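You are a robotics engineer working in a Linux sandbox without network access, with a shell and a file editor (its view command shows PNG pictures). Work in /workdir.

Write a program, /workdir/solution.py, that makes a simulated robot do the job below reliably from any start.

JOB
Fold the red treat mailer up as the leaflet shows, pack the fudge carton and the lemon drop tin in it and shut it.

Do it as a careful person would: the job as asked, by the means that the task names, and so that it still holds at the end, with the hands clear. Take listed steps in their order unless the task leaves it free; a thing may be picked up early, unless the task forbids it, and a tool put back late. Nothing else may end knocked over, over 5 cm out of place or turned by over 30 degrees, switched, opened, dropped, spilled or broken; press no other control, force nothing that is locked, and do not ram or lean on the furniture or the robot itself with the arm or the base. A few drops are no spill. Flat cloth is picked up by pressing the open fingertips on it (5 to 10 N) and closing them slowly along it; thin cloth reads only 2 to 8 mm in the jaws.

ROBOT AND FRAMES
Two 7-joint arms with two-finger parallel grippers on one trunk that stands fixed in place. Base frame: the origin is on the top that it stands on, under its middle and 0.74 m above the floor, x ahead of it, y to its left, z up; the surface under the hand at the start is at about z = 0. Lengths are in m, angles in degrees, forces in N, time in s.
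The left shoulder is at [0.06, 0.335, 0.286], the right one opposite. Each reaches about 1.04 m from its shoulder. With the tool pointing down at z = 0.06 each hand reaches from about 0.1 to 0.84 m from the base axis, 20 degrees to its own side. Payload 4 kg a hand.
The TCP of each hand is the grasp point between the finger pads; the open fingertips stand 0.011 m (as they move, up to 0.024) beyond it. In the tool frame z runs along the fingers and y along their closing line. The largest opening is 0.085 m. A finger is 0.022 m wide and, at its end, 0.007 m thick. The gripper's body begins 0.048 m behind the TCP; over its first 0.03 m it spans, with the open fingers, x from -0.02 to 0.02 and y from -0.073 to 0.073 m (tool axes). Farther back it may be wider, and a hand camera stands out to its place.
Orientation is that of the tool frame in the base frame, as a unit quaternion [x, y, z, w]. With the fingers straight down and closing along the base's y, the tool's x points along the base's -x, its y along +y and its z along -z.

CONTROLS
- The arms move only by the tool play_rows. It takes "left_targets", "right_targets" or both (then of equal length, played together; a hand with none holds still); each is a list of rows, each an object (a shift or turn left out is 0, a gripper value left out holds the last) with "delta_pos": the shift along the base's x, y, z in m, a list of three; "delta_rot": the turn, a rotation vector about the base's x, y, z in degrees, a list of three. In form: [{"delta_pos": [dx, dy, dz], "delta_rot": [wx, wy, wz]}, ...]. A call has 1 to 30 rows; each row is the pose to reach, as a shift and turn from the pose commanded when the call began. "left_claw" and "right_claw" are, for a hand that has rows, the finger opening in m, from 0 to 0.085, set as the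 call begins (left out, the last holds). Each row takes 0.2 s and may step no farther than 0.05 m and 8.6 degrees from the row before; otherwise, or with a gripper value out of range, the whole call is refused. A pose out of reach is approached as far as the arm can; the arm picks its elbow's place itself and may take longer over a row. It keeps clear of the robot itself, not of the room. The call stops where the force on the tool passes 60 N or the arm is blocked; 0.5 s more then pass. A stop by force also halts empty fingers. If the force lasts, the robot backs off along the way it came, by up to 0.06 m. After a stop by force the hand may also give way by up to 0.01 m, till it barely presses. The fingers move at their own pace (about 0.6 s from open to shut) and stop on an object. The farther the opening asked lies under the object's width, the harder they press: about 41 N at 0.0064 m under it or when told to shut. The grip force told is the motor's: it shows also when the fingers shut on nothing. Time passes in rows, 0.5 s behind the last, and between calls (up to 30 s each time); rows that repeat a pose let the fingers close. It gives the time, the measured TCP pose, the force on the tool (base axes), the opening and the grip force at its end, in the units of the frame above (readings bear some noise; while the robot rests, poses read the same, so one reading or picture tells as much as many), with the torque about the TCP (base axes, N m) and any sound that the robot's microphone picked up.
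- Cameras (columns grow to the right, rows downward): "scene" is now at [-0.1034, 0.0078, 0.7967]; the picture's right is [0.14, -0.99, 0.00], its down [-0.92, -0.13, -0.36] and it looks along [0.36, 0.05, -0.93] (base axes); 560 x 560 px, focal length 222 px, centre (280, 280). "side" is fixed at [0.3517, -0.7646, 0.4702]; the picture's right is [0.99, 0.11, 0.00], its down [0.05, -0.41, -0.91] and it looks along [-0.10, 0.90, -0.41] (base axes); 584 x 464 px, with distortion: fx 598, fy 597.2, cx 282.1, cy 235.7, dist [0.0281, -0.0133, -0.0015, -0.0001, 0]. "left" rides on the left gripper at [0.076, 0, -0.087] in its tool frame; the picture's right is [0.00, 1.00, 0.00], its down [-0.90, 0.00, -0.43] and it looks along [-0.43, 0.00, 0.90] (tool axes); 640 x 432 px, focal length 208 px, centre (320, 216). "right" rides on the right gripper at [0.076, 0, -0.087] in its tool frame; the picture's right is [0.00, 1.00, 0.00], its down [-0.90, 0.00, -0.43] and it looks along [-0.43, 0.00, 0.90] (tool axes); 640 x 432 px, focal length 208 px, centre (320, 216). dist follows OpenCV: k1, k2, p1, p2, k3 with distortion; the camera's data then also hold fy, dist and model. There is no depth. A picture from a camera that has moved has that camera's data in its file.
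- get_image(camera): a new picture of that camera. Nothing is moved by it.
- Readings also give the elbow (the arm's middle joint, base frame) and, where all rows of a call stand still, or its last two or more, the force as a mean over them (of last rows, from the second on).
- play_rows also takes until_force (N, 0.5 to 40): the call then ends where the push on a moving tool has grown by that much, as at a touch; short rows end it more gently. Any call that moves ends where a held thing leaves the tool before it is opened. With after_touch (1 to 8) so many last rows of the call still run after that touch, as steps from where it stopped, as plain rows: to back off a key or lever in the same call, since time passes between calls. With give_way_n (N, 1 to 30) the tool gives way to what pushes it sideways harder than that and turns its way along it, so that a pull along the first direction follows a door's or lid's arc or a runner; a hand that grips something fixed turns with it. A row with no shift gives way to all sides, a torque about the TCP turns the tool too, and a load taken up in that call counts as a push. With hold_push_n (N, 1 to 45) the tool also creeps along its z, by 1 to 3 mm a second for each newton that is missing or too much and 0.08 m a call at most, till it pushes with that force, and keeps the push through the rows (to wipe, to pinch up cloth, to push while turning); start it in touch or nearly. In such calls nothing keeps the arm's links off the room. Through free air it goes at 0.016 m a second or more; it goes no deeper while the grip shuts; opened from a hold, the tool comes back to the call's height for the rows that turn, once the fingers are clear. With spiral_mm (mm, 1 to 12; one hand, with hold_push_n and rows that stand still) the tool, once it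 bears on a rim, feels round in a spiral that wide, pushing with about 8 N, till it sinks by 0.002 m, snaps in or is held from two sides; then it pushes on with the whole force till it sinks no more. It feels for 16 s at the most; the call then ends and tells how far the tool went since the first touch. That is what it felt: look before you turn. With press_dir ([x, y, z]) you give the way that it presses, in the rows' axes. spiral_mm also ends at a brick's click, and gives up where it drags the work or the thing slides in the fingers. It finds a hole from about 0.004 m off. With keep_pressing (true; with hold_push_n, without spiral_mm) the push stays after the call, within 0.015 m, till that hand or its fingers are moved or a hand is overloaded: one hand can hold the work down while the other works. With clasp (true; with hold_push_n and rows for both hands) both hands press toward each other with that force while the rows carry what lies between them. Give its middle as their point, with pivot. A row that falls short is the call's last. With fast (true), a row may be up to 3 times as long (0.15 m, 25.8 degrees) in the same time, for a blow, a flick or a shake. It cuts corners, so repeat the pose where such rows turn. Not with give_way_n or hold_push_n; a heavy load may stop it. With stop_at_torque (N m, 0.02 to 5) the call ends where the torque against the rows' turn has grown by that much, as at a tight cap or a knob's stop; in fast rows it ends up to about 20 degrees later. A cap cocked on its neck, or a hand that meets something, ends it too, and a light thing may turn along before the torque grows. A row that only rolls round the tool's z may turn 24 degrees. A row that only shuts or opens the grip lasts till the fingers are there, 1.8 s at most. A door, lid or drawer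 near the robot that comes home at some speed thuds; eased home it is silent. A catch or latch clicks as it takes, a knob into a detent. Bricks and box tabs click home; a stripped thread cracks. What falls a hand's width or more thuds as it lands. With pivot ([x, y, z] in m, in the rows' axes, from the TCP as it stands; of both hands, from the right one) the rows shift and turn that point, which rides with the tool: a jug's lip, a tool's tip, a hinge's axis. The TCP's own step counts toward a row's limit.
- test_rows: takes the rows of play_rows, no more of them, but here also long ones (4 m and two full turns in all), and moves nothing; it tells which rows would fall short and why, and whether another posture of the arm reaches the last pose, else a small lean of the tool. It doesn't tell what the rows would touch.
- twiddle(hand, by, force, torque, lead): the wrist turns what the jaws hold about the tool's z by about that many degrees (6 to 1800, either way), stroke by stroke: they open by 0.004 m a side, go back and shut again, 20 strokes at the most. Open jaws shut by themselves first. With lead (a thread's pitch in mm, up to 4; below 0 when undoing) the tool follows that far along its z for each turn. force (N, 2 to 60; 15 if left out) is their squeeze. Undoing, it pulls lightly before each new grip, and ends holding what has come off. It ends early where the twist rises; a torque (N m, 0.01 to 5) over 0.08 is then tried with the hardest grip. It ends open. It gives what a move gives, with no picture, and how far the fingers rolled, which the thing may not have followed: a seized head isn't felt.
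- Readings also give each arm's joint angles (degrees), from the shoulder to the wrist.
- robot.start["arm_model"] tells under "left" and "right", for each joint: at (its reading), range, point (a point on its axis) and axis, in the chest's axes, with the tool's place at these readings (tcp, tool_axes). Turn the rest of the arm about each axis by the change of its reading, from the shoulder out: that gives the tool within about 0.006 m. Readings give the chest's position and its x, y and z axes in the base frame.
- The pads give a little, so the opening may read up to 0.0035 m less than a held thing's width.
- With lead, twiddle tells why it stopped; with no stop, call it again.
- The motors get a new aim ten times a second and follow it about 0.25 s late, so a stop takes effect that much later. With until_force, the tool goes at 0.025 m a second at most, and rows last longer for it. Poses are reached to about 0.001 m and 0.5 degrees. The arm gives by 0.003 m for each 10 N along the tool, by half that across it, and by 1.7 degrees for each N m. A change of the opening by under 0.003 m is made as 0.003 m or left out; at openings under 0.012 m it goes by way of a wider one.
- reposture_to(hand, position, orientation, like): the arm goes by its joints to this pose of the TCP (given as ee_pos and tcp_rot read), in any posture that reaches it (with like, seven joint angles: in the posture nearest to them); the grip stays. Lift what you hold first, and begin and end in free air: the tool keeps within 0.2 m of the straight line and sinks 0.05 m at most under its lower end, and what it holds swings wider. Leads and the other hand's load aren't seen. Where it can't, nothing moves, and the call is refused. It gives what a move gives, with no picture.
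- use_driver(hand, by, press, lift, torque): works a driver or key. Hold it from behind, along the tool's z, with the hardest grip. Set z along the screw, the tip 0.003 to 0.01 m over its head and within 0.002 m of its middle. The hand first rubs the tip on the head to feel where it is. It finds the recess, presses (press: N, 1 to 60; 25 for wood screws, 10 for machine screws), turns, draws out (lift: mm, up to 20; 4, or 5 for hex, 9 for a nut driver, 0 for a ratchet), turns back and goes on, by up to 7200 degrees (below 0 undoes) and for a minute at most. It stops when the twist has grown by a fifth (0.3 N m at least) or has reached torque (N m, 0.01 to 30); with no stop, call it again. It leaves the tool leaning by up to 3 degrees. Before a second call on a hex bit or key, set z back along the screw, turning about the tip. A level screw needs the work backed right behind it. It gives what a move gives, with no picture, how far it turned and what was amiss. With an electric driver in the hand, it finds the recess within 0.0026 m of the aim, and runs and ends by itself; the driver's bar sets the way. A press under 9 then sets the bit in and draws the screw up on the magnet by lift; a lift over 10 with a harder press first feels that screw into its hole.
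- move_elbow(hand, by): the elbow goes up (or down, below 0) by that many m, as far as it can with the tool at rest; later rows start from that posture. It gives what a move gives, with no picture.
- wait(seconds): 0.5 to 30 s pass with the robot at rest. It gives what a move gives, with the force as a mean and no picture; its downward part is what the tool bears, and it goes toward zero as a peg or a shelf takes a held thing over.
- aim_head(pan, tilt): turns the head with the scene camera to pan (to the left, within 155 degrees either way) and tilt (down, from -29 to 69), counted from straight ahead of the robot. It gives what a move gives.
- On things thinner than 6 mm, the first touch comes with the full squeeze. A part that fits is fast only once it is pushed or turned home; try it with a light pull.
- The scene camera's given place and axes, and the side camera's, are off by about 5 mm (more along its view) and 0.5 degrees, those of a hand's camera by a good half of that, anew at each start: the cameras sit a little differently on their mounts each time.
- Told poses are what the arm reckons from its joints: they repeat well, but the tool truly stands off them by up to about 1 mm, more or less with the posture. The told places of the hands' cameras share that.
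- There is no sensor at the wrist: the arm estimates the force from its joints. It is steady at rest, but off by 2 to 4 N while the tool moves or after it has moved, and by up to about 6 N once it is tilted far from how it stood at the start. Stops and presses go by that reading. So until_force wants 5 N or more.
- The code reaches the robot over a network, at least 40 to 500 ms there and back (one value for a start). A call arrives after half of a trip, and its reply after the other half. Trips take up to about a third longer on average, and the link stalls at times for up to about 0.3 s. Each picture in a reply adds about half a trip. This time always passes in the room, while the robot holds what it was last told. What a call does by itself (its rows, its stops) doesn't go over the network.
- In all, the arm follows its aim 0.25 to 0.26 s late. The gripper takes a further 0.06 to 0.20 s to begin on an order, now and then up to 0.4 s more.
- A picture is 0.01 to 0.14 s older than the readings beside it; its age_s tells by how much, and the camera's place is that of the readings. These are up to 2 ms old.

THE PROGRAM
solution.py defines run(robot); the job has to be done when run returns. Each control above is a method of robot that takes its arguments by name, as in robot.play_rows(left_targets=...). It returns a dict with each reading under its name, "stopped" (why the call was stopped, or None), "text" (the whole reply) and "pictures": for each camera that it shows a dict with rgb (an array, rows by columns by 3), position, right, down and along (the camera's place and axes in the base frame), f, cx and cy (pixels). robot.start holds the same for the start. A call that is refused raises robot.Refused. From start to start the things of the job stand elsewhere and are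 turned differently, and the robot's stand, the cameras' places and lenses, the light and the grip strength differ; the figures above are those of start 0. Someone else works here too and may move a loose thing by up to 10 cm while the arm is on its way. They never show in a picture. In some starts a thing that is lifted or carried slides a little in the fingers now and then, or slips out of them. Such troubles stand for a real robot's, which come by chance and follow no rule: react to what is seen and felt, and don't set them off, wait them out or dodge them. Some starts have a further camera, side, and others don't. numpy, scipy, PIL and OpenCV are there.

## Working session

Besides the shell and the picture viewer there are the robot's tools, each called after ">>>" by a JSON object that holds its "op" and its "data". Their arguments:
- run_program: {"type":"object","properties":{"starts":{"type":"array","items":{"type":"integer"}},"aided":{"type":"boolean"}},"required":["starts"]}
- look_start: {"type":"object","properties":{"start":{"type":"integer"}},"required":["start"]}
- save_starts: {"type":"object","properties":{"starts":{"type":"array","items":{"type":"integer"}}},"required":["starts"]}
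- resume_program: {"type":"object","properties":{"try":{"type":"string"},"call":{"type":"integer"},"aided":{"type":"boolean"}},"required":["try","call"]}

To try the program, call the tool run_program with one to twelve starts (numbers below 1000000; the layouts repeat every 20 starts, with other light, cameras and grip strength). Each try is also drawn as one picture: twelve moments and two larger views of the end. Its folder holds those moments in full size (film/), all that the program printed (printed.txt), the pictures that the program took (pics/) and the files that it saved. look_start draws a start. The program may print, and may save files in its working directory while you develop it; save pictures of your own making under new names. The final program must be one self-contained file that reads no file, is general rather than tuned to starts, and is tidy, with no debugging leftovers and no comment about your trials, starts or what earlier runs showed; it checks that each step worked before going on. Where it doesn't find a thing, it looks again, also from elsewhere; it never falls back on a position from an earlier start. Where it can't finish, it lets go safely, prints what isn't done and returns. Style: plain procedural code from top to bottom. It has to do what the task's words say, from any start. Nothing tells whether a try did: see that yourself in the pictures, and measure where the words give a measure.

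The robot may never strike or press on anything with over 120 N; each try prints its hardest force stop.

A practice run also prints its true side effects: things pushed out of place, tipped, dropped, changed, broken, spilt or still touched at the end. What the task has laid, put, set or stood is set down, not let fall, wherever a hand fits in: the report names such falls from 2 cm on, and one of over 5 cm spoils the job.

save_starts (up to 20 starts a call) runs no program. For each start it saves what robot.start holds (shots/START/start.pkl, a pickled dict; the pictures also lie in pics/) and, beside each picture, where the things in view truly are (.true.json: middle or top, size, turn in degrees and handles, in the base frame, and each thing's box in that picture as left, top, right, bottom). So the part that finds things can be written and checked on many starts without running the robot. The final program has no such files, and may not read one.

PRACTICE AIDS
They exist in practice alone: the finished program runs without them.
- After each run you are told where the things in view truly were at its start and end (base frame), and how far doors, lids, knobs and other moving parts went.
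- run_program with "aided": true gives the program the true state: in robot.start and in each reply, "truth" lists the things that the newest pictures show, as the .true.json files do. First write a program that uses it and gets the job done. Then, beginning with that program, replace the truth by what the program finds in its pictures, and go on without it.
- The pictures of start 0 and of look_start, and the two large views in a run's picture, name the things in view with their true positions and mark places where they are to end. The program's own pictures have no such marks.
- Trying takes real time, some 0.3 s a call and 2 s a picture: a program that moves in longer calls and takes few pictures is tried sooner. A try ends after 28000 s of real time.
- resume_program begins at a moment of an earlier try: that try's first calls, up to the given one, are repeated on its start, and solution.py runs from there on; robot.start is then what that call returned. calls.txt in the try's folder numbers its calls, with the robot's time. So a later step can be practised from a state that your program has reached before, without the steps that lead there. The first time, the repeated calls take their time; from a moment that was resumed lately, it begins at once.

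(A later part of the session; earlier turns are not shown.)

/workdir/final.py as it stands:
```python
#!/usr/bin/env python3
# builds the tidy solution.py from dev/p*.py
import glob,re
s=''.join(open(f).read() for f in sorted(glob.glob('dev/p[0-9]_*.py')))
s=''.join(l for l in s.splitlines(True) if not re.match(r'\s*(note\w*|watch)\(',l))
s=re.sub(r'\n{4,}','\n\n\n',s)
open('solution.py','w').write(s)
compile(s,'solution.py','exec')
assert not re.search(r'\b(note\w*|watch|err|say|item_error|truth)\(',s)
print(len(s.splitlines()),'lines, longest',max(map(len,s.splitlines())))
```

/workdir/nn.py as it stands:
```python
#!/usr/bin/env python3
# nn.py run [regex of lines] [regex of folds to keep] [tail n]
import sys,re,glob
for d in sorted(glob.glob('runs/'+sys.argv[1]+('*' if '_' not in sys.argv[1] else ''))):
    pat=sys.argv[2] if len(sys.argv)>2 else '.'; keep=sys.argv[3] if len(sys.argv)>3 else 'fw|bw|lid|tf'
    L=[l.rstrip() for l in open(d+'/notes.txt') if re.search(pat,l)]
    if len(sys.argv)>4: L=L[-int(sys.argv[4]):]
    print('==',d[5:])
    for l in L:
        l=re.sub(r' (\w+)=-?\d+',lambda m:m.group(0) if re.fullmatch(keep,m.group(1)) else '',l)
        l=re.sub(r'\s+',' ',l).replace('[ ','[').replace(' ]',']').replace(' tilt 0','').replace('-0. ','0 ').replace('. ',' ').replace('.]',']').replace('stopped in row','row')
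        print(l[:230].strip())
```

>>> {"op": "resume_program", "data": {"try": "083_start303", "call": 299, "aided": true}}

```text
start 303: the program ran to its end; ended at 622 s after 130 calls; force stops 0; side effects: treat box lid is still touched; treat box right dust is still touched; picture: runs/086_start303/film.png
truly, at the start (base frame, m): red treat mailer middle [0.322, 0.154, 0.002], turned 83.0 degrees; fudge carton middle [0.222, -0.066, 0.009], turned -23.0 degrees; red treat mailer inside top [0.318, 0.154, 0.003], turned 83.0 degrees; lemon drop tin middle [0.216, -0.198, 0.009], turned 118.0 degrees; red treat mailer right front ear middle [0.415, 0.255, 0.002], turned to -0.0 degrees (shut 90.0, open 0.0); red treat mailer front wall middle [0.402, 0.144, 0.002], turned to 0.0 degrees (shut 90.0, open 0.0); red treat mailer right outer wall middle [0.337, 0.275, 0.002], turned to -0.0 degrees (shut 90.0, open 0.0); red treat mailer right wall top middle [0.342, 0.307, 0.002], turned to -0.0 degrees (shut 90.0, open 0.0); mailer leaflet middle [0.658, 0.115, 0.133], turned -82.0 degrees; red treat mailer left front ear middle [0.387, 0.032, 0.002], turned to -0.0 degrees (shut 90.0, open 0.0); red treat mailer right inner wall middle [0.345, 0.338, 0.002], turned to -0.0 degrees (shut 90.0, open 0.0); red treat mailer left inner wall middle [0.299, -0.031, 0.002], turned to -0.0 degrees (shut 90.0, open 0.0); red treat mailer right back ear middle [0.258, 0.275, 0.002], turned to 0.0 degrees (shut 90.0, open 0.0); red treat mailer back wall middle [0.242, 0.164, 0.002], turned to -0.0 degrees (shut 90.0, open 0.0); red treat mailer left wall top middle [0.303, 0.0, 0.002], turned to -0.0 degrees (shut 90.0, open 0.0); red treat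 mailer left outer wall middle [0.307, 0.032, 0.002], turned to -0.0 degrees (shut 90.0, open 0.0)
truly, at the end (base frame, m): red treat mailer middle [0.451, -0.045, 0.002], turned 66.0 degrees; fudge carton middle [0.434, -0.066, 0.012], turned 65.0 degrees; red treat mailer inside top [0.447, -0.044, 0.003], turned 66.0 degrees; lemon drop tin middle [0.447, 0.007, 0.012], turned 30.0 degrees; red treat mailer right lid wing middle [0.446, 0.07, 0.11], turned to 0.1 degrees (shut 90.0, open 0.0); red treat mailer tuck flap middle [0.415, -0.029, 0.182], turned to 29.3 degrees (shut 90.0, open 0.0); red treat mailer lid middle [0.404, -0.024, 0.11], turned to -1.2 degrees (shut 90.0, open 0.0); red treat mailer left lid wing middle [0.361, -0.118, 0.11], turned to -1.0 degrees (shut 90.0, open 0.0); red treat mailer right wall top middle [0.488, 0.037, 0.06], turned to 91.4 degrees (shut 90.0, open 0.0); red treat mailer left wall top middle [0.414, -0.128, 0.06], turned to 92.4 degrees (shut 90.0, open 0.0); red treat mailer right back ear middle [0.461, 0.049, 0.029], turned to 89.4 degrees (shut 90.0, open 0.0); red treat mailer left outer wall middle [0.412, -0.131, 0.031], turned to 89.5 degrees (shut 90.0, open 0.0); red treat mailer left front ear middle [0.441, -0.139, 0.029], turned to 89.4 degrees (shut 90.0, open 0.0); red treat mailer right inner wall middle [0.486, 0.034, 0.031], turned to 87.9 degrees (shut 90.0, open 0.0); red treat mailer right outer wall middle [0.489, 0.04, 0.031], turned to 89.5 degrees (shut 90.0, open 0.0); red treat mailer left inner wall middle [0.415, -0.124, 0.031], turned to 86.9 degrees (shut 90.0, open 0.0)
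truly, parts that move: red treat mailer right front ear turns from 90 (shut) to 0 (open) degrees: -0 at the start, -0 to 89.4 on the way, 89.4 at the end; red treat mailer front wall turns from 90 (shut) to 0 (open) degrees: 0 at the start, 0 to 90.6 on the way, 89.6 at the end; red treat mailer right outer wall turns from 90 (shut) to 0 (open) degrees: -0 at the start, -0 to 89.5 on the way, 89.5 at the end; red treat mailer right wall top turns from 90 (shut) to 0 (open) degrees: -0 at the start, -0 to 92.9 on the way, 91.4 at the end; red treat mailer left front ear turns from 90 (shut) to 0 (open) degrees: -0 at the start, -0 to 89.5 on the way, 89.4 at the end; red treat mailer right inner wall turns from 90 (shut) to 0 (open) degrees: -0 at the start, -0 to 87.9 on the way, 87.9 at the end; red treat mailer left inner wall turns from 90 (shut) to 0 (open) degrees: -0 at the start, -0 to 86.9 on the way, 86.9 at the end; red treat mailer right back ear turns from 90 (shut) to 0 (open) degrees: 0 at the start, 0 to 89.4 on the way, 89.4 at the end
```

```bash
cd /workdir && python3 nn.py 086 '@|in box|dragged|GIVE|items|swept' 'zz'
```

```text
== 086_start303
474 #22 @dropped carton | off -0.4 -14.3 0.6 tilt 23
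482 #26 swept R d[-0.1 -0.2 -0.3] z89.0 F[0 1 0] | off -0.6 2.3 0.6
485 #28 swept R d[0 0 0] z89.8 F[-1 -1 0] | off 5.2 1.7 1.6
486 #30 swept R d[0 0 0] z90.0 F[-1 0 1] | off 5.2 1.7 1.6
490 #37 in box
494 #41 items carton 72.9 [-1 -7.5 -2]
522 #62 in box [-24.9 3.8 0.4]
539 #73 @dropped tin | off -2.8 -8.7 -0.6 tilt 13 f(-25 8 z22 a0) l(-37 30 z35 a-27)
547 #77 swept R d[0 -0.7 -0.3] z89.0 F[0 0 0] | off -1.6 0.6 -0.6 tilt 1 f(-25 7 z13 a0) l(-38 24 z30 a-27)
550 #79 swept R d[-0.2 -0.8 0.5] z89.8 F[-2 2 -2] | off -1.6 0.6 -0.6 tilt 1 f(-25 7 z13 a0) l(-38 24 z30 a-27)
553 #81 swept R d[0 0 0] z54.1 F[0 1 -2] | off -1.6 0.6 -0.6 f(-25 7 z12 a0) l(-36 25 z30 a-28)
558 #88 in box [-25 3.7 0.6] [-38.3 33.1 -0.2]
575 #94 dragged [87.8 0] R d[-1.7 -1.9 -1.3] z58.9 F[0 0 0] | off -0.9 -5.2 -0.2 tilt 6 f(-26 8 z16 a0) l(41 27 z23 a-33)
582 #102 in box [-25.9 4.8 -0.3] [40.3 26.2 0]
593 #107 dragged [9.2 0] R d[-1.6 -0.7 0.8] z45.2 F[-1 0 2] | off -2.2 -3.7 0.1 tilt 2 f(-27 8 z13 a0) l(60 26 z12 a-35)
600 #114 in box [-26.6 4.7 -1] [58.8 24.7 0.1]
611 #119 dragged [-9.3 0] R d[-0.4 0.5 0.9] z44.8 F[1 1 4] | off -2.2 -5.3 -0.1 tilt 2 f(-27 8 z13 a-1) l(48 26 z12 a-35)
618 #126 in box [-26.3 4.2 0.1] [46.9 24.2 0.2]
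622 #130 @packed | off -0.6 -0.4 0.4 f(-26 7 z12 a-1) l(46 25 z12 a-36)
```

```bash
cd /workdir && python3 final.py && cp solution.py final_v3.py && cp -r dev dev_backup_0550 && diff final_v2.py final_v3.py; python3 -m pyflakes solution.py 2>/dev/null | head
```

```text
1425 lines, longest 120
517,520c517,520
<     if bare_share(view, -1) < 0.4:
<         return 1, np.array([30.0, 60.0, 0.0])
<     left = sum(place[1] for place in state["items"].values()) > 100 and bare_share(view, 1) > 0.4
<     return 1 if left else -1, np.zeros(3)
---
>     for side in (1, -1):
>         if bare_share(view, -side) < 0.4:
>             return side, np.array([30.0, 60.0 * side, 0.0])
>     return 1 if sum(place[1] for place in state["items"].values()) > 100 else -1, np.zeros(3)
968c968,969
<     fly({"left": over("left", wall_grip(1, -60, 250), 265)})
---
>     farthest_across = -175.0
>     fly({"left": over("left", wall_grip(1, max(-60, farthest_across - state["box"][1]), 250), 265)})
1172a1174,1184
> def sweep_rim(side):
>     """Push an item that has fallen onto that end's wall off it, and its raised end down to the floor."""
>     hand = hand_at(side)
>     way = [side_pose(side, x, z, 0, 22, y=15) for x, z in ((135, 115), (135, 67), (66, 67), (66, 24))]
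>     fly({hand: over(hand, way[0], 150)}, jaws={hand: 0})
>     move_lid(-side, 89.5, 90)
>     for pose in way[1:]:
>         go(hand, [pose], 25.0, until_force=10)
>     fly({hand: [raised(state["pose"][hand], 80)]})
> 
> 
1185c1197,1198
<         set_down(hand, name, [raised(state["pose"][hand], 30)] + way[:-1], way[-1])
---
>         if not set_down(hand, name, [raised(state["pose"][hand], 30)] + way[:-1], way[-1]) and hemmed_in(name):
>             sweep_rim(side)
```

>>> {"op": "run_program", "data": {"starts": [400,421,442,463,484,505,526,547,568,589]}}

```text
start 400: the program ran to its end; ended at 649 s after 397 calls; force stops 0; side effects: none; picture: runs/087_start400/film.png
truly, at the start (base frame, m): red treat mailer middle [0.297, 0.115, 0.002], turned -28.0 degrees; fudge carton middle [0.249, -0.233, 0.009], turned -180.0 degrees; red treat mailer inside top [0.299, 0.119, 0.003], turned -28.0 degrees; lemon drop tin middle [0.233, -0.081, 0.009], turned 96.0 degrees; mailer leaflet middle [0.681, 0.2, 0.133], turned -91.0 degrees; red treat mailer right lid wing middle [0.463, 0.209, 0.002], turned to 0.0 degrees (shut 90.0, open 0.0); red treat mailer tuck flap middle [0.406, 0.323, 0.002], turned to -0.0 degrees (shut 90.0, open 0.0); red treat mailer lid middle [0.371, 0.257, 0.002], turned to -0.0 degrees (shut 90.0, open 0.0); red treat mailer right back ear middle [0.433, 0.133, 0.002], turned to 0.0 degrees (shut 90.0, open 0.0); red treat mailer right front ear middle [0.36, -0.007, 0.002], turned to -0.0 degrees (shut 90.0, open 0.0); red treat mailer back wall middle [0.335, 0.187, 0.002], turned to -0.0 degrees (shut 90.0, open 0.0); red treat mailer right inner wall middle [0.462, 0.029, 0.002], turned to -0.0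 degrees (shut 90.0, open 0.0); red treat mailer right wall top middle [0.434, 0.043, 0.002], turned to -0.0 degrees (shut 90.0, open 0.0); red treat mailer right outer wall middle [0.405, 0.058, 0.002], turned to -0.0 degrees (shut 90.0, open 0.0); red treat mailer left lid wing middle [0.28, 0.305, 0.002], turned to 0.0 degrees (shut 90.0, open 0.0); red treat mailer left back ear middle [0.234, 0.238, 0.002], turned to 0.0 degrees (shut 90.0, open 0.0)
truly, at the end (base frame, m): red treat mailer middle [0.396, -0.014, 0.002], turned 179.0 degrees; lemon drop tin middle [0.346, -0.014, 0.012], turned 26.0 degrees; red treat mailer right wall top middle [0.306, -0.012, 0.06], turned to 90.5 degrees (shut 90.0, open 0.0); red treat mailer back wall middle [0.395, -0.064, 0.031], turned to 91.2 degrees (shut 90.0, open 0.0); red treat mailer lid middle [0.396, -0.014, 0.057], turned to 91.5 degrees (shut 90.0, open 0.0); red treat mailer right back ear middle [0.306, -0.04, 0.029], turned to 89.4 degrees (shut 90.0, open 0.0); red treat mailer right lid wing middle [0.314, -0.013, 0.036], turned to 89.5 degrees (shut 90.0, open 0.0); red treat mailer front wall middle [0.397, 0.038, 0.03], turned to 89.2 degrees (shut 90.0, open 0.0); red treat mailer tuck flap middle [0.397, 0.035, 0.029], turned to 88.1 degrees (shut 90.0, open 0.0); red treat mailer right front ear middle [0.307, 0.018, 0.029], turned to 89.4 degrees (shut 90.0, open 0.0); red treat mailer right inner wall middle [0.31, -0.012, 0.031], turned to 88.8 degrees (shut 90.0, open 0.0); red treat mailer right outer wall middle [0.303, -0.012, 0.031], turned to 89.5 degrees (shut 90.0, open 0.0); red treat mailer left wall top middle [0.486, -0.015, 0.059], turned to 91.2 degrees (shut 90.0, open 0.0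); red treat mailer left back ear middle [0.486, -0.044, 0.029], turned to 89.4 degrees (shut 90.0, open 0.0); red treat mailer left lid wing middle [0.478, -0.016, 0.036], turned to 89.5 degrees (shut 90.0, open 0.0); red treat mailer left inner wall middle [0.483, -0.015, 0.031], turned to 88.1 degrees (shut 90.0, open 0.0)
truly, parts that move: red treat mailer right lid wing turns from 90 (shut) to 0 (open) degrees: 0 at the start, -0.8 to 158.5 on the way, 89.5 at the end; red treat mailer tuck flap turns from 90 (shut) to 0 (open) degrees: -0 at the start, -1.1 to 117.4 on the way, 88.1 at the end; red treat mailer lid turns from 90 (shut) to 0 (open) degrees: -0 at the start, -16.9 to 91.5 on the way, 91.5 at the end; red treat mailer right back ear turns from 90 (shut) to 0 (open) degrees: 0 at the start, -6.7 to 145.9 on the way, 89.4 at the end; red treat mailer right front ear turns from 90 (shut) to 0 (open) degrees: -0 at the start, -26.2 to 161 on the way, 89.4 at the end; red treat mailer back wall turns from 90 (shut) to 0 (open) degrees: -0 at the start, -0.1 to 139.3 on the way, 91.2 at the end; red treat mailer right inner wall turns from 90 (shut) to 0 (open) degrees: -0 at the start, -0 to 110.1 on the way, 88.8 at the end; red treat mailer right wall top turns from 90 (shut) to 0 (open) degrees: -0 at the start, -0.8 to 98.6 on the way, 90.5 at the end
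The mailer is folded, packed and shut.

start 421: the program ran to its end; ended at 666 s after 390 calls; force stops 0; side effects: none; picture: runs/087_start421/film.png
truly, at the start (base frame, m): red treat mailer middle [0.201, -0.024, 0.002], turned -136.0 degrees; fudge carton middle [0.197, -0.305, 0.009], turned -114.0 degrees; red treat mailer inside top [0.204, -0.027, 0.003], turned -136.0 degrees; lemon drop tin middle [0.383, -0.338, 0.009], turned -173.0 degrees; red treat mailer left lid wing middle [0.387, -0.068, 0.002], turned to 0.0 degrees (shut 90.0, open 0.0); red treat mailer left back ear middle [0.337, -0.003, 0.002], turned to 0.0 degrees (shut 90.0, open 0.0); red treat mailer lid middle [0.312, -0.139, 0.002], turned to -0.0 degrees (shut 90.0, open 0.0); mailer leaflet middle [0.623, -0.082, 0.133], turned -84.0 degrees; red treat mailer back wall middle [0.257, -0.082, 0.002], turned to -0.0 degrees (shut 90.0, open 0.0); red treat mailer left outer wall middle [0.29, 0.061, 0.002], turned to -0.0 degrees (shut 90.0, open 0.0); red treat mailer tuck flap middle [0.365, -0.193, 0.002], turned to -0.0 degrees (shut 90.0, open 0.0); red treat mailer left wall top middle [0.313, 0.083, 0.002], turned to -0.0 degrees (shut 90.0, open 0.0); red treat mailer left inner wall middle [0.335, 0.105, 0.002], turned to -0.0 degrees (shut 90.0, open 0.0); red treat mailer right lid wing middle [0.238, -0.211, 0.002], turned to 0.0 degrees (shut 90.0, open 0.0); red treat mailer left front ear middle [0.227, 0.111, 0.002], turned to -0.0 degrees (shut 90.0, open 0.0); red treat mailer right back ear middle [0.176, -0.159, 0.002], turned to 0.0 degrees (shut 90.0, open 0.0)
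truly, at the end (base frame, m): red treat mailer middle [0.398, -0.013, 0.002], turned -180.0 degrees; fudge carton middle [0.428, -0.025, 0.012], turned 180.0 degrees; red treat mailer inside top [0.398, -0.017, 0.003], turned -180.0 degrees; lemon drop tin middle [0.345, -0.009, 0.012], turned -171.0 degrees; red treat mailer right wall top middle [0.308, -0.014, 0.059], turned to 91.6 degrees (shut 90.0, open 0.0); red treat mailer back wall middle [0.398, -0.064, 0.031], turned to 91.2 degrees (shut 90.0, open 0.0); red treat mailer lid middle [0.398, -0.013, 0.057], turned to 91.5 degrees (shut 90.0, open 0.0); red treat mailer right back ear middle [0.308, -0.042, 0.029], turned to 89.4 degrees (shut 90.0, open 0.0); red treat mailer right lid wing middle [0.317, -0.015, 0.036], turned to 92.3 degrees (shut 90.0, open 0.0); red treat mailer front wall middle [0.398, 0.039, 0.03], turned to 89.3 degrees (shut 90.0, open 0.0); red treat mailer tuck flap middle [0.398, 0.036, 0.029], turned to 88.1 degrees (shut 90.0, open 0.0); red treat mailer right inner wall middle [0.312, -0.014, 0.031], turned to 87.7 degrees (shut 90.0, open 0.0); red treat mailer right outer wall middle [0.304, -0.014, 0.031], turned to 89.5 degrees (shut 90.0, open 0.0); red treat mailer left wall top middle [0.488, -0.012, 0.059], turned to 92.4 degrees (shut 90.0, open 0.0); red treat mailer left back ear middle [0.488, -0.041, 0.029], turned to 89.5 degrees (shut 90.0, open 0.0); red treat mailer left lid wing middle [0.479, -0.014, 0.036], turned to 93.3 degrees (shut 90.0, open 0.0)
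truly, parts that move: red treat mailer left lid wing turns from 90 (shut) to 0 (open) degrees: 0 at the start, -0.3 to 165.3 on the way, 93.3 at the end; red treat mailer left back ear turns from 90 (shut) to 0 (open) degrees: 0 at the start, -8.5 to 146.7 on the way, 89.5 at the end; red treat mailer lid turns from 90 (shut) to 0 (open) degrees: -0 at the start, -19.7 to 91.5 on the way, 91.5 at the end; red treat mailer back wall turns from 90 (shut) to 0 (open) degrees: -0 at the start, -0 to 140.2 on the way, 91.2 at the end; red treat mailer left outer wall turns from 90 (shut) to 0 (open) degrees: -0 at the start, -0 to 90.5 on the way, 89.5 at the end; red treat mailer tuck flap turns from 90 (shut) to 0 (open) degrees: -0 at the start, -4.1 to 119.4 on the way, 88.1 at the end; red treat mailer left wall top turns from 90 (shut) to 0 (open) degrees: -0 at the start, -0 to 98.6 on the way, 92.4 at the end; red treat mailer left inner wall turns from 90 (shut) to 0 (open) degrees: -0 at the start, -0 to 109 on the way, 86.9 at the end
The mailer is folded, packed and shut.

start 442: the program ran to its end; ended at 720 s after 389 calls; force stops 0; side effects: none; picture: runs/087_start442/film.png
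truly, at the start (base frame, m): red treat mailer middle [0.272, -0.136, 0.002], turned 63.0 degrees; fudge carton middle [0.098, 0.208, 0.009], turned 16.0 degrees; red treat mailer inside top [0.269, -0.134, 0.003], turned 63.0 degrees; lemon drop tin middle [0.201, 0.141, 0.009], turned -149.0 degrees; red treat mailer front wall middle [0.344, -0.173, 0.002], turned to 0.0 degrees (shut 90.0, open 0.0); red treat mailer right front ear middle [0.394, -0.073, 0.002], turned to -0.0 degrees (shut 90.0, open 0.0); red treat mailer right inner wall middle [0.358, 0.029, 0.002], turned to -0.0 degrees (shut 90.0, open 0.0); red treat mailer left front ear middle [0.291, -0.272, 0.002], turned to -0.0 degrees (shut 90.0, open 0.0); red treat mailer right outer wall middle [0.329, -0.027, 0.002], turned to -0.0 degrees (shut 90.0, open 0.0); red treat mailer right wall top middle [0.344, 0.001, 0.002], turned to -0.0 degrees (shut 90.0, open 0.0); red treat mailer left outer wall middle [0.216, -0.245, 0.002], turned to -0.0 degrees (shut 90.0, open 0.0); red treat mailer back wall middle [0.201, -0.099, 0.002], turned to -0.0 degrees (shut 90.0, open 0.0); red treat mailer right back ear middle [0.254, 0.0, 0.002], turned to 0.0 degrees (shut 90.0, open 0.0); red treat mailer left wall top middle [0.201, -0.273, 0.002], turned to -0.0 degrees (shut 90.0, open 0.0); red treat mailer left inner wall middle [0.186, -0.301, 0.002], turned to -0.0 degrees (shut 90.0, open 0.0); red treat mailer left back ear middle [0.15, -0.199, 0.002], turned to 0.0 degrees (shut 90.0, open 0.0)
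truly, at the end (base frame, m): red treat mailer middle [0.394, 0.013, 0.002], turned 0.0 degrees; fudge carton middle [0.423, 0.027, 0.012], turned -1.0 degrees; red treat mailer inside top [0.394, 0.017, 0.003], turned 0.0 degrees; lemon drop tin middle [0.344, 0.014, 0.012], turned -97.0 degrees; red treat mailer left wall top middle [0.303, 0.013, 0.059], turned to 92.8 degrees (shut 90.0, open 0.0); red treat mailer back wall middle [0.394, 0.064, 0.031], turned to 91.2 degrees (shut 90.0, open 0.0); red treat mailer lid middle [0.394, 0.014, 0.057], turned to 91.5 degrees (shut 90.0, open 0.0); red treat mailer left back ear middle [0.303, 0.041, 0.029], turned to 89.5 degrees (shut 90.0, open 0.0); red treat mailer left lid wing middle [0.312, 0.014, 0.036], turned to 91.3 degrees (shut 90.0, open 0.0); red treat mailer front wall middle [0.394, -0.039, 0.03], turned to 89.3 degrees (shut 90.0, open 0.0); red treat mailer tuck flap middle [0.394, -0.036, 0.029], turned to 88.1 degrees (shut 90.0, open 0.0); red treat mailer left front ear middle [0.304, -0.016, 0.029], turned to 89.4 degrees (shut 90.0, open 0.0); red treat mailer left inner wall middle [0.307, 0.013, 0.031], turned to 86.5 degrees (shut 90.0, open 0.0); red treat mailer left outer wall middle [0.3, 0.013, 0.031], turned to 89.5 degrees (shut 90.0, open 0.0); red treat mailer right wall top middle [0.484, 0.013, 0.059], turned to 91.8 degrees (shut 90.0, open 0.0); red treat mailer right back ear middle [0.484, 0.042, 0.029], turned to 89.4 degrees (shut 90.0, open 0.0)
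truly, parts that move: red treat mailer front wall turns from 90 (shut) to 0 (open) degrees: 0 at the start, 0 to 146.8 on the way, 89.3 at the end; red treat mailer right front ear turns from 90 (shut) to 0 (open) degrees: -0 at the start, -27.9 to 161.5 on the way, 89.4 at the end; red treat mailer right inner wall turns from 90 (shut) to 0 (open) degrees: -0 at the start, -0 to 108.8 on the way, 87.5 at the end; red treat mailer left front ear turns from 90 (shut) to 0 (open) degrees: -0 at the start, -27.9 to 161.9 on the way, 89.4 at the end; red treat mailer right outer wall turns from 90 (shut) to 0 (open) degrees: -0 at the start, -0 to 90.5 on the way, 89.5 at the end; red treat mailer right wall top turns from 90 (shut) to 0 (open) degrees: -0 at the start, -0.9 to 99.1 on the way, 91.8 at the end; red treat mailer left outer wall turns from 90 (shut) to 0 (open) degrees: -0 at the start, -0 to 90.5 on the way, 89.5 at the end; red treat mailer back wall turns from 90 (shut) to 0 (open) degrees: -0 at the start, -0 to 139.9 on the way, 91.2 at the end
The mailer is folded, packed and shut.

start 463: the program ran to its end; ended at 602 s after 389 calls; force stops 0; side effects: none; picture: runs/087_start463/film.png
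truly, at the start (base frame, m): red treat mailer middle [0.322, 0.154, 0.002], turned 83.0 degrees; fudge carton middle [0.222, -0.066, 0.009], turned -23.0 degrees; red treat mailer inside top [0.318, 0.154, 0.003], turned 83.0 degrees; lemon drop tin middle [0.216, -0.198, 0.009], turned 118.0 degrees; red treat mailer right front ear middle [0.415, 0.255, 0.002], turned to -0.0 degrees (shut 90.0, open 0.0); red treat mailer right outer wall middle [0.338, 0.275, 0.002], turned to -0.0 degrees (shut 90.0, open 0.0); red treat mailer right wall top middle [0.342, 0.307, 0.002], turned to -0.0 degrees (shut 90.0, open 0.0); mailer leaflet middle [0.658, 0.115, 0.133], turned -82.0 degrees; red treat mailer front wall middle [0.402, 0.143, 0.002], turned to 0.0 degrees (shut 90.0, open 0.0); red treat mailer right inner wall middle [0.346, 0.338, 0.002], turned to -0.0 degrees (shut 90.0, open 0.0); red treat mailer left front ear middle [0.387, 0.032, 0.002], turned to -0.0 degrees (shut 90.0, open 0.0); red treat mailer right back ear middle [0.258, 0.275, 0.002], turned to 0.0 degrees (shut 90.0, open 0.0); red treat mailer left inner wall middle [0.299, -0.031, 0.002], turned to -0.0 degrees (shut 90.0, open 0.0); red treat mailer left wall top middle [0.303, 0.0, 0.002], turned to -0.0 degrees (shut 90.0, open 0.0); red treat mailer left outer wall middle [0.307, 0.032, 0.002], turned to -0.0 degrees (shut 90.0, open 0.0); red treat mailer back wall middle [0.242, 0.164, 0.002], turned to -0.0 degrees (shut 90.0, open 0.0)
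truly, at the end (base frame, m): red treat mailer middle [0.395, -0.015, 0.002], turned 180.0 degrees; fudge carton middle [0.422, -0.027, 0.012], turned -1.0 degrees; red treat mailer inside top [0.395, -0.019, 0.003], turned 180.0 degrees; lemon drop tin middle [0.344, -0.013, 0.012], turned 79.0 degrees; red treat mailer right wall top middle [0.305, -0.014, 0.059], turned to 91.3 degrees (shut 90.0, open 0.0); red treat mailer back wall middle [0.395, -0.066, 0.031], turned to 91.2 degrees (shut 90.0, open 0.0); red treat mailer lid middle [0.395, -0.015, 0.057], turned to 91.5 degrees (shut 90.0, open 0.0); red treat mailer right back ear middle [0.305, -0.043, 0.029], turned to 89.4 degrees (shut 90.0, open 0.0); red treat mailer right lid wing middle [0.314, -0.016, 0.036], turned to 92.6 degrees (shut 90.0, open 0.0); red treat mailer front wall middle [0.395, 0.037, 0.03], turned to 89.2 degrees (shut 90.0, open 0.0); red treat mailer tuck flap middle [0.395, 0.034, 0.029], turned to 88.1 degrees (shut 90.0, open 0.0); red treat mailer right inner wall middle [0.309, -0.014, 0.031], turned to 87.9 degrees (shut 90.0, open 0.0); red treat mailer right outer wall middle [0.301, -0.014, 0.031], turned to 89.5 degrees (shut 90.0, open 0.0); red treat mailer right front ear middle [0.305, 0.015, 0.029], turned to 89.4 degrees (shut 90.0, open 0.0); red treat mailer left wall top middle [0.485, -0.015, 0.059], turned to 91.3 degrees (shut 90.0, open 0.0); red treat mailer left back ear middle [0.485, -0.043, 0.029], turned to 89.4 degrees (shut 90.0, open 0.0)
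truly, parts that move: red treat mailer right front ear turns from 90 (shut) to 0 (open) degrees: -0 at the start, -27.9 to 162.4 on the way, 89.4 at the end; red treat mailer right outer wall turns from 90 (shut) to 0 (open) degrees: -0 at the start, -0.6 to 90.5 on the way, 89.5 at the end; red treat mailer right wall top turns from 90 (shut) to 0 (open) degrees: -0 at the start, -0.8 to 99 on the way, 91.3 at the end; red treat mailer front wall turns from 90 (shut) to 0 (open) degrees: 0 at the start, 0 to 146.7 on the way, 89.2 at the end; red treat mailer right inner wall turns from 90 (shut) to 0 (open) degrees: -0 at the start, -0 to 110.3 on the way, 87.9 at the end; red treat mailer left front ear turns from 90 (shut) to 0 (open) degrees: -0 at the start, -27.9 to 162.2 on the way, 89.4 at the end; red treat mailer right back ear turns from 90 (shut) to 0 (open) degrees: 0 at the start, -8.7 to 146.2 on the way, 89.4 at the end; red treat mailer left inner wall turns from 90 (shut) to 0 (open) degrees: -0 at the start, -0 to 110.4 on the way, 88 at the end
The mailer is folded, packed and shut.

start 484: the program ran to its end; ended at 672 s after 389 calls; force stops 0; side effects: none; picture: runs/087_start484/film.png
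truly, at the start (base frame, m): red treat mailer middle [0.285, -0.172, 0.002], turned 70.0 degrees; fudge carton middle [0.381, 0.161, 0.009], turned 78.0 degrees; red treat mailer inside top [0.281, -0.171, 0.003], turned 70.0 degrees; lemon drop tin middle [0.249, 0.097, 0.009], turned -16.0 degrees; red treat mailer right inner wall middle [0.349, 0.003, 0.002], turned to -0.0 degrees (shut 90.0, open 0.0); red treat mailer right wall top middle [0.339, -0.027, 0.002], turned to -0.0 degrees (shut 90.0, open 0.0); red treat mailer left front ear middle [0.321, -0.305, 0.002], turned to -0.0 degrees (shut 90.0, open 0.0); red treat mailer right outer wall middle [0.327, -0.057, 0.002], turned to -0.0 degrees (shut 90.0, open 0.0); red treat mailer right front ear middle [0.398, -0.094, 0.002], turned to -0.0 degrees (shut 90.0, open 0.0); red treat mailer front wall middle [0.36, -0.2, 0.002], turned to 0.0 degrees (shut 90.0, open 0.0); red treat mailer left outer wall middle [0.243, -0.287, 0.002], turned to -0.0 degrees (shut 90.0, open 0.0); red treat mailer right back ear middle [0.25, -0.039, 0.002], turned to 0.0 degrees (shut 90.0, open 0.0); red treat mailer left wall top middle [0.232, -0.317, 0.002], turned to -0.0 degrees (shut 90.0, open 0.0); red treat mailer left inner wall middle [0.221, -0.347, 0.002], turned to -0.0 degrees (shut 90.0, open 0.0); red treat mailer right lid wing middle [0.171, -0.02, 0.002], turned to 0.0 degrees (shut 90.0, open 0.0); red treat mailer left back ear middle [0.172, -0.25, 0.002], turned to 0.0 degrees (shut 90.0, open 0.0)
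truly, at the end (base frame, m): red treat mailer middle [0.397, 0.012, 0.002], turned -1.0 degrees; fudge carton middle [0.425, 0.028, 0.012], turned -178.0 degrees; red treat mailer inside top [0.397, 0.016, 0.003], turned -1.0 degrees; lemon drop tin middle [0.347, 0.01, 0.012], turned 35.0 degrees; red treat mailer left wall top middle [0.307, 0.013, 0.059], turned to 91.8 degrees (shut 90.0, open 0.0); red treat mailer back wall middle [0.397, 0.063, 0.031], turned to 91.2 degrees (shut 90.0, open 0.0); red treat mailer lid middle [0.397, 0.012, 0.057], turned to 91.5 degrees (shut 90.0, open 0.0); red treat mailer left back ear middle [0.307, 0.041, 0.029], turned to 89.4 degrees (shut 90.0, open 0.0); red treat mailer left lid wing middle [0.315, 0.014, 0.036], turned to 90.4 degrees (shut 90.0, open 0.0); red treat mailer front wall middle [0.396, -0.04, 0.03], turned to 89.3 degrees (shut 90.0, open 0.0); red treat mailer tuck flap middle [0.396, -0.037, 0.029], turned to 88.1 degrees (shut 90.0, open 0.0); red treat mailer left front ear middle [0.307, -0.017, 0.029], turned to 89.4 degrees (shut 90.0, open 0.0); red treat mailer left inner wall middle [0.31, 0.012, 0.031], turned to 87.5 degrees (shut 90.0, open 0.0); red treat mailer left outer wall middle [0.303, 0.013, 0.031], turned to 89.5 degrees (shut 90.0, open 0.0); red treat mailer right wall top middle [0.487, 0.011, 0.059], turned to 91.2 degrees (shut 90.0, open 0.0); red treat mailer right back ear middle [0.487, 0.039, 0.029], turned to 89.4 degrees (shut 90.0, open 0.0)
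truly, parts that move: red treat mailer right inner wall turns from 90 (shut) to 0 (open) degrees: -0 at the start, -0 to 109.7 on the way, 88.1 at the end; red treat mailer right wall top turns from 90 (shut) to 0 (open) degrees: -0 at the start, -0.9 to 99 on the way, 91.2 at the end; red treat mailer left front ear turns from 90 (shut) to 0 (open) degrees: -0 at the start, -27 to 160.1 on the way, 89.4 at the end; red treat mailer right outer wall turns from 90 (shut) to 0 (open) degrees: -0 at the start, -0.1 to 90.4 on the way, 89.5 at the end; red treat mailer right front ear turns from 90 (shut) to 0 (open) degrees: -0 at the start, -27 to 157.4 on the way, 89.4 at the end; red treat mailer front wall turns from 90 (shut) to 0 (open) degrees: 0 at the start, 0 to 146 on the way, 89.3 at the end; red treat mailer left outer wall turns from 90 (shut) to 0 (open) degrees: -0 at the start, -0 to 90.5 on the way, 89.5 at the end; red treat mailer right back ear turns from 90 (shut) to 0 (open) degrees: 0 at the start, -8.6 to 147.7 on the way, 89.4 at the end
The mailer is folded, packed and shut.

start 505: the program ran to its end; ended at 249 s after 159 calls; force stops 1, the hardest at 60 N; side effects: none; picture: runs/087_start505/film.png
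truly, at the start (base frame, m): red treat mailer middle [0.249, 0.139, 0.002], turned -96.0 degrees; fudge carton middle [0.251, -0.114, 0.009], turned -162.0 degrees; red treat mailer inside top [0.253, 0.138, 0.003], turned -96.0 degrees; lemon drop tin middle [0.362, -0.204, 0.009], turned 10.0 degrees; red treat mailer left lid wing middle [0.418, 0.225, 0.002], turned to 0.0 degrees (shut 90.0, open 0.0); red treat mailer lid middle [0.407, 0.123, 0.002], turned to -0.0 degrees (shut 90.0, open 0.0); red treat mailer tuck flap middle [0.482, 0.115, 0.002], turned to -0.0 degrees (shut 90.0, open 0.0); red treat mailer left back ear middle [0.339, 0.243, 0.002], turned to 0.0 degrees (shut 90.0, open 0.0); red treat mailer back wall middle [0.329, 0.131, 0.002], turned to -0.0 degrees (shut 90.0, open 0.0); red treat mailer right lid wing middle [0.397, 0.02, 0.002], turned to 0.0 degrees (shut 90.0, open 0.0); red treat mailer right back ear middle [0.316, 0.019, 0.002], turned to 0.0 degrees (shut 90.0, open 0.0); mailer leaflet middle [0.699, 0.212, 0.133], turned -91.0 degrees; red treat mailer left outer wall middle [0.261, 0.261, 0.002], turned to -0.0 degrees (shut 90.0, open 0.0); red treat mailer right inner wall middle [0.23, -0.046, 0.002], turned to -0.0 degrees (shut 90.0, open 0.0); red treat mailer left wall top middle [0.264, 0.293, 0.002], turned to -0.0 degrees (shut 90.0, open 0.0); red treat mailer right wall top middle [0.233, -0.015, 0.002], turned to -0.0 degrees (shut 90.0, open 0.0)
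truly, at the end (base frame, m): red treat mailer middle [0.292, -0.057, 0.002], turned -1.0 degrees; fudge carton middle [0.441, -0.319, 0.009], turned -180.0 degrees; red treat mailer inside top [0.292, -0.053, 0.003], turned -1.0 degrees; lemon drop tin middle [0.337, -0.32, 0.009], turned -10.0 degrees; red treat mailer tuck flap middle [0.293, 0.004, 0.181], turned to 31.0 degrees (shut 90.0, open 0.0); red treat mailer right lid wing middle [0.396, 0.007, 0.109], turned to 0.3 degrees (shut 90.0, open 0.0); red treat mailer lid middle [0.293, 0.009, 0.109], turned to 0.9 degrees (shut 90.0, open 0.0); red treat mailer right front ear middle [0.403, -0.138, 0.002], turned to 0.2 degrees (shut 90.0, open 0.0); red treat mailer right back ear middle [0.405, -0.003, 0.029], turned to -0.6 degrees (shut 90.0, open 0.0); red treat mailer right outer wall middle [0.414, -0.059, 0.002], turned to 0.0 degrees (shut 90.0, open 0.0); red treat mailer back wall middle [0.293, -0.002, 0.03], turned to 82.0 degrees (shut 90.0, open 0.0); red treat mailer front wall middle [0.291, -0.137, 0.002], turned to 0.6 degrees (shut 90.0, open 0.0); red treat mailer left lid wing middle [0.19, 0.01, 0.109], turned to 0.2 degrees (shut 90.0, open 0.0); red treat mailer right wall top middle [0.447, -0.059, 0.002], turned to -0.9 degrees (shut 90.0, open 0.0); red treat mailer right inner wall middle [0.478, -0.06, 0.002], turned to 0.9 degrees (shut 90.0, open 0.0); red treat mailer left front ear middle [0.178, -0.135, 0.002], turned to 0.0 degrees (shut 90.0, open 0.0)
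truly, parts that move: red treat mailer left lid wing turns from 90 (shut) to 0 (open) degrees: 0 at the start, 0 to 0.2 on the way, 0.2 at the end; red treat mailer lid turns from 90 (shut) to 0 (open) degrees: -0 at the start, -0.1 to 7.6 on the way, 0.9 at the end; red treat mailer tuck flap turns from 90 (shut) to 0 (open) degrees: -0 at the start, -0.8 to 108.9 on the way, 31 at the end; red treat mailer left back ear turns from 90 (shut) to 0 (open) degrees: 0 at the start, -8 to 0.3 on the way, -0.6 at the end; red treat mailer back wall turns from 90 (shut) to 0 (open) degrees: -0 at the start, -0 to 140 on the way, 82 at the end; red treat mailer right lid wing turns from 90 (shut) to 0 (open) degrees: 0 at the start, 0 to 0.3 on the way, 0.3 at the end; red treat mailer right back ear turns from 90 (shut) to 0 (open) degrees: 0 at the start, -8 to 0.2 on the way, -0.6 at the end; red treat mailer left outer wall turns from 90 (shut) to 0 (open) degrees: -0 at the start, -0 to 0.4 on the way, 0 at the end
Stopped because the front wall does not come into the fingers. Not done: folding the mailer up, packing the carton and the tin, shutting the lid.

start 526: the program ran to its end; ended at 705 s after 403 calls; force stops 0; side effects: none; picture: runs/087_start526/film.png
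truly, at the start (base frame, m): red treat mailer middle [0.32, 0.131, 0.002], turned 101.0 degrees; fudge carton middle [0.194, -0.201, 0.009], turned -158.0 degrees; red treat mailer inside top [0.316, 0.13, 0.003], turned 101.0 degrees; lemon drop tin middle [0.412, -0.16, 0.009], turned 172.0 degrees; red treat mailer front wall middle [0.399, 0.147, 0.002], turned to 0.0 degrees (shut 90.0, open 0.0); mailer leaflet middle [0.637, 0.252, 0.133], turned -74.0 degrees; red treat mailer right front ear middle [0.376, 0.257, 0.002], turned to -0.0 degrees (shut 90.0, open 0.0); red treat mailer left front ear middle [0.42, 0.036, 0.002], turned to -0.0 degrees (shut 90.0, open 0.0); red treat mailer right outer wall middle [0.296, 0.251, 0.002], turned to -0.0 degrees (shut 90.0, open 0.0); red treat mailer right wall top middle [0.29, 0.283, 0.002], turned to -0.0 degrees (shut 90.0, open 0.0); red treat mailer left outer wall middle [0.345, 0.011, 0.002], turned to -0.0 degrees (shut 90.0, open 0.0); red treat mailer back wall middle [0.241, 0.115, 0.002], turned to -0.0 degrees (shut 90.0, open 0.0); red treat mailer left inner wall middle [0.357, -0.052, 0.002], turned to -0.0 degrees (shut 90.0, open 0.0); red treat mailer right inner wall middle [0.284, 0.314, 0.002], turned to -0.0 degrees (shut 90.0, open 0.0); red treat mailer left wall top middle [0.351, -0.021, 0.002], turned to -0.0 degrees (shut 90.0, open 0.0); red treat mailer right back ear middle [0.221, 0.226, 0.002], turned to 0.0 degrees (shut 90.0, open 0.0)
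truly, at the end (base frame, m): red treat mailer middle [0.395, -0.013, 0.002], turned 178.0 degrees; fudge carton middle [0.422, -0.033, 0.012], turned 177.0 degrees; red treat mailer inside top [0.395, -0.017, 0.003], turned 178.0 degrees; lemon drop tin middle [0.342, -0.011, 0.012], turned 146.0 degrees; red treat mailer right wall top middle [0.305, -0.011, 0.059], turned to 91.6 degrees (shut 90.0, open 0.0); red treat mailer back wall middle [0.394, -0.064, 0.031], turned to 91.2 degrees (shut 90.0, open 0.0); red treat mailer lid middle [0.395, -0.014, 0.057], turned to 91.5 degrees (shut 90.0, open 0.0); red treat mailer right back ear middle [0.305, -0.039, 0.029], turned to 89.4 degrees (shut 90.0, open 0.0); red treat mailer right lid wing middle [0.314, -0.012, 0.036], turned to 90.6 degrees (shut 90.0, open 0.0); red treat mailer front wall middle [0.397, 0.039, 0.03], turned to 89.3 degrees (shut 90.0, open 0.0); red treat mailer tuck flap middle [0.397, 0.036, 0.029], turned to 88.1 degrees (shut 90.0, open 0.0); red treat mailer right front ear middle [0.306, 0.019, 0.029], turned to 89.4 degrees (shut 90.0, open 0.0); red treat mailer right inner wall middle [0.309, -0.011, 0.031], turned to 87.7 degrees (shut 90.0, open 0.0); red treat mailer right outer wall middle [0.302, -0.01, 0.031], turned to 89.5 degrees (shut 90.0, open 0.0); red treat mailer left wall top middle [0.486, -0.016, 0.059], turned to 91.5 degrees (shut 90.0, open 0.0); red treat mailer left back ear middle [0.485, -0.044, 0.029], turned to 89.4 degrees (shut 90.0, open 0.0)
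truly, parts that move: red treat mailer front wall turns from 90 (shut) to 0 (open) degrees: 0 at the start, 0 to 146.8 on the way, 89.3 at the end; red treat mailer right front ear turns from 90 (shut) to 0 (open) degrees: -0 at the start, -27.9 to 162 on the way, 89.4 at the end; red treat mailer left front ear turns from 90 (shut) to 0 (open) degrees: -0 at the start, -27.9 to 160.5 on the way, 89.4 at the end; red treat mailer right outer wall turns from 90 (shut) to 0 (open) degrees: -0 at the start, -0.1 to 90.5 on the way, 89.5 at the end; red treat mailer right wall top turns from 90 (shut) to 0 (open) degrees: -0 at the start, -0.8 to 99 on the way, 91.6 at the end; red treat mailer left outer wall turns from 90 (shut) to 0 (open) degrees: -0 at the start, -0 to 90.5 on the way, 89.5 at the end; red treat mailer back wall turns from 90 (shut) to 0 (open) degrees: -0 at the start, -0 to 140.4 on the way, 91.2 at the end; red treat mailer left inner wall turns from 90 (shut) to 0 (open) degrees: -0 at the start, -0 to 109.9 on the way, 87.8 at the end
The mailer is folded, packed and shut.

start 547: the program ran to its end; ended at 635 s after 389 calls; force stops 0; side effects: none; picture: runs/087_start547/film.png
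truly, at the start (base frame, m): red treat mailer middle [0.375, 0.115, 0.002], turned 40.0 degrees; fudge carton middle [0.456, -0.075, 0.009], turned 88.0 degrees; red treat mailer inside top [0.372, 0.118, 0.003], turned 40.0 degrees; lemon drop tin middle [0.208, -0.129, 0.009], turned -114.0 degrees; red treat mailer right back ear middle [0.41, 0.248, 0.002], turned to 0.0 degrees (shut 90.0, open 0.0); red treat mailer right outer wall middle [0.468, 0.194, 0.002], turned to -0.0 degrees (shut 90.0, open 0.0); red treat mailer right wall top middle [0.493, 0.215, 0.002], turned to -0.0 degrees (shut 90.0, open 0.0); red treat mailer back wall middle [0.323, 0.177, 0.002], turned to -0.0 degrees (shut 90.0, open 0.0); red treat mailer right lid wing middle [0.35, 0.304, 0.002], turned to 0.0 degrees (shut 90.0, open 0.0); red treat mailer right inner wall middle [0.517, 0.236, 0.002], turned to -0.0 degrees (shut 90.0, open 0.0); red treat mailer right front ear middle [0.512, 0.128, 0.002], turned to -0.0 degrees (shut 90.0, open 0.0); red treat mailer lid middle [0.272, 0.237, 0.002], turned to -0.0 degrees (shut 90.0, open 0.0); red treat mailer front wall middle [0.427, 0.054, 0.002], turned to 0.0 degrees (shut 90.0, open 0.0); mailer leaflet middle [0.669, 0.186, 0.133], turned -95.0 degrees; red treat mailer left back ear middle [0.238, 0.103, 0.002], turned to 0.0 degrees (shut 90.0, open 0.0); red treat mailer left front ear middle [0.34, -0.018, 0.002], turned to -0.0 degrees (shut 90.0, open 0.0)
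truly, at the end (base frame, m): red treat mailer middle [0.394, -0.013, 0.002], turned 179.0 degrees; fudge carton middle [0.421, -0.029, 0.012], turned -3.0 degrees; red treat mailer inside top [0.394, -0.017, 0.003], turned 179.0 degrees; lemon drop tin middle [0.343, -0.011, 0.012], turned -169.0 degrees; red treat mailer right wall top middle [0.304, -0.012, 0.059], turned to 91.3 degrees (shut 90.0, open 0.0); red treat mailer back wall middle [0.394, -0.064, 0.031], turned to 91.2 degrees (shut 90.0, open 0.0); red treat mailer lid middle [0.394, -0.013, 0.057], turned to 91.5 degrees (shut 90.0, open 0.0); red treat mailer right back ear middle [0.304, -0.04, 0.029], turned to 89.4 degrees (shut 90.0, open 0.0); red treat mailer front wall middle [0.395, 0.039, 0.03], turned to 89.3 degrees (shut 90.0, open 0.0); red treat mailer right lid wing middle [0.313, -0.013, 0.036], turned to 90.2 degrees (shut 90.0, open 0.0); red treat mailer tuck flap middle [0.395, 0.036, 0.029], turned to 88.1 degrees (shut 90.0, open 0.0); red treat mailer right front ear middle [0.305, 0.017, 0.029], turned to 89.4 degrees (shut 90.0, open 0.0); red treat mailer right inner wall middle [0.308, -0.012, 0.031], turned to 88.0 degrees (shut 90.0, open 0.0); red treat mailer right outer wall middle [0.301, -0.012, 0.031], turned to 89.5 degrees (shut 90.0, open 0.0); red treat mailer left wall top middle [0.485, -0.014, 0.059], turned to 92.7 degrees (shut 90.0, open 0.0); red treat mailer left back ear middle [0.484, -0.042, 0.029], turned to 89.5 degrees (shut 90.0, open 0.0)
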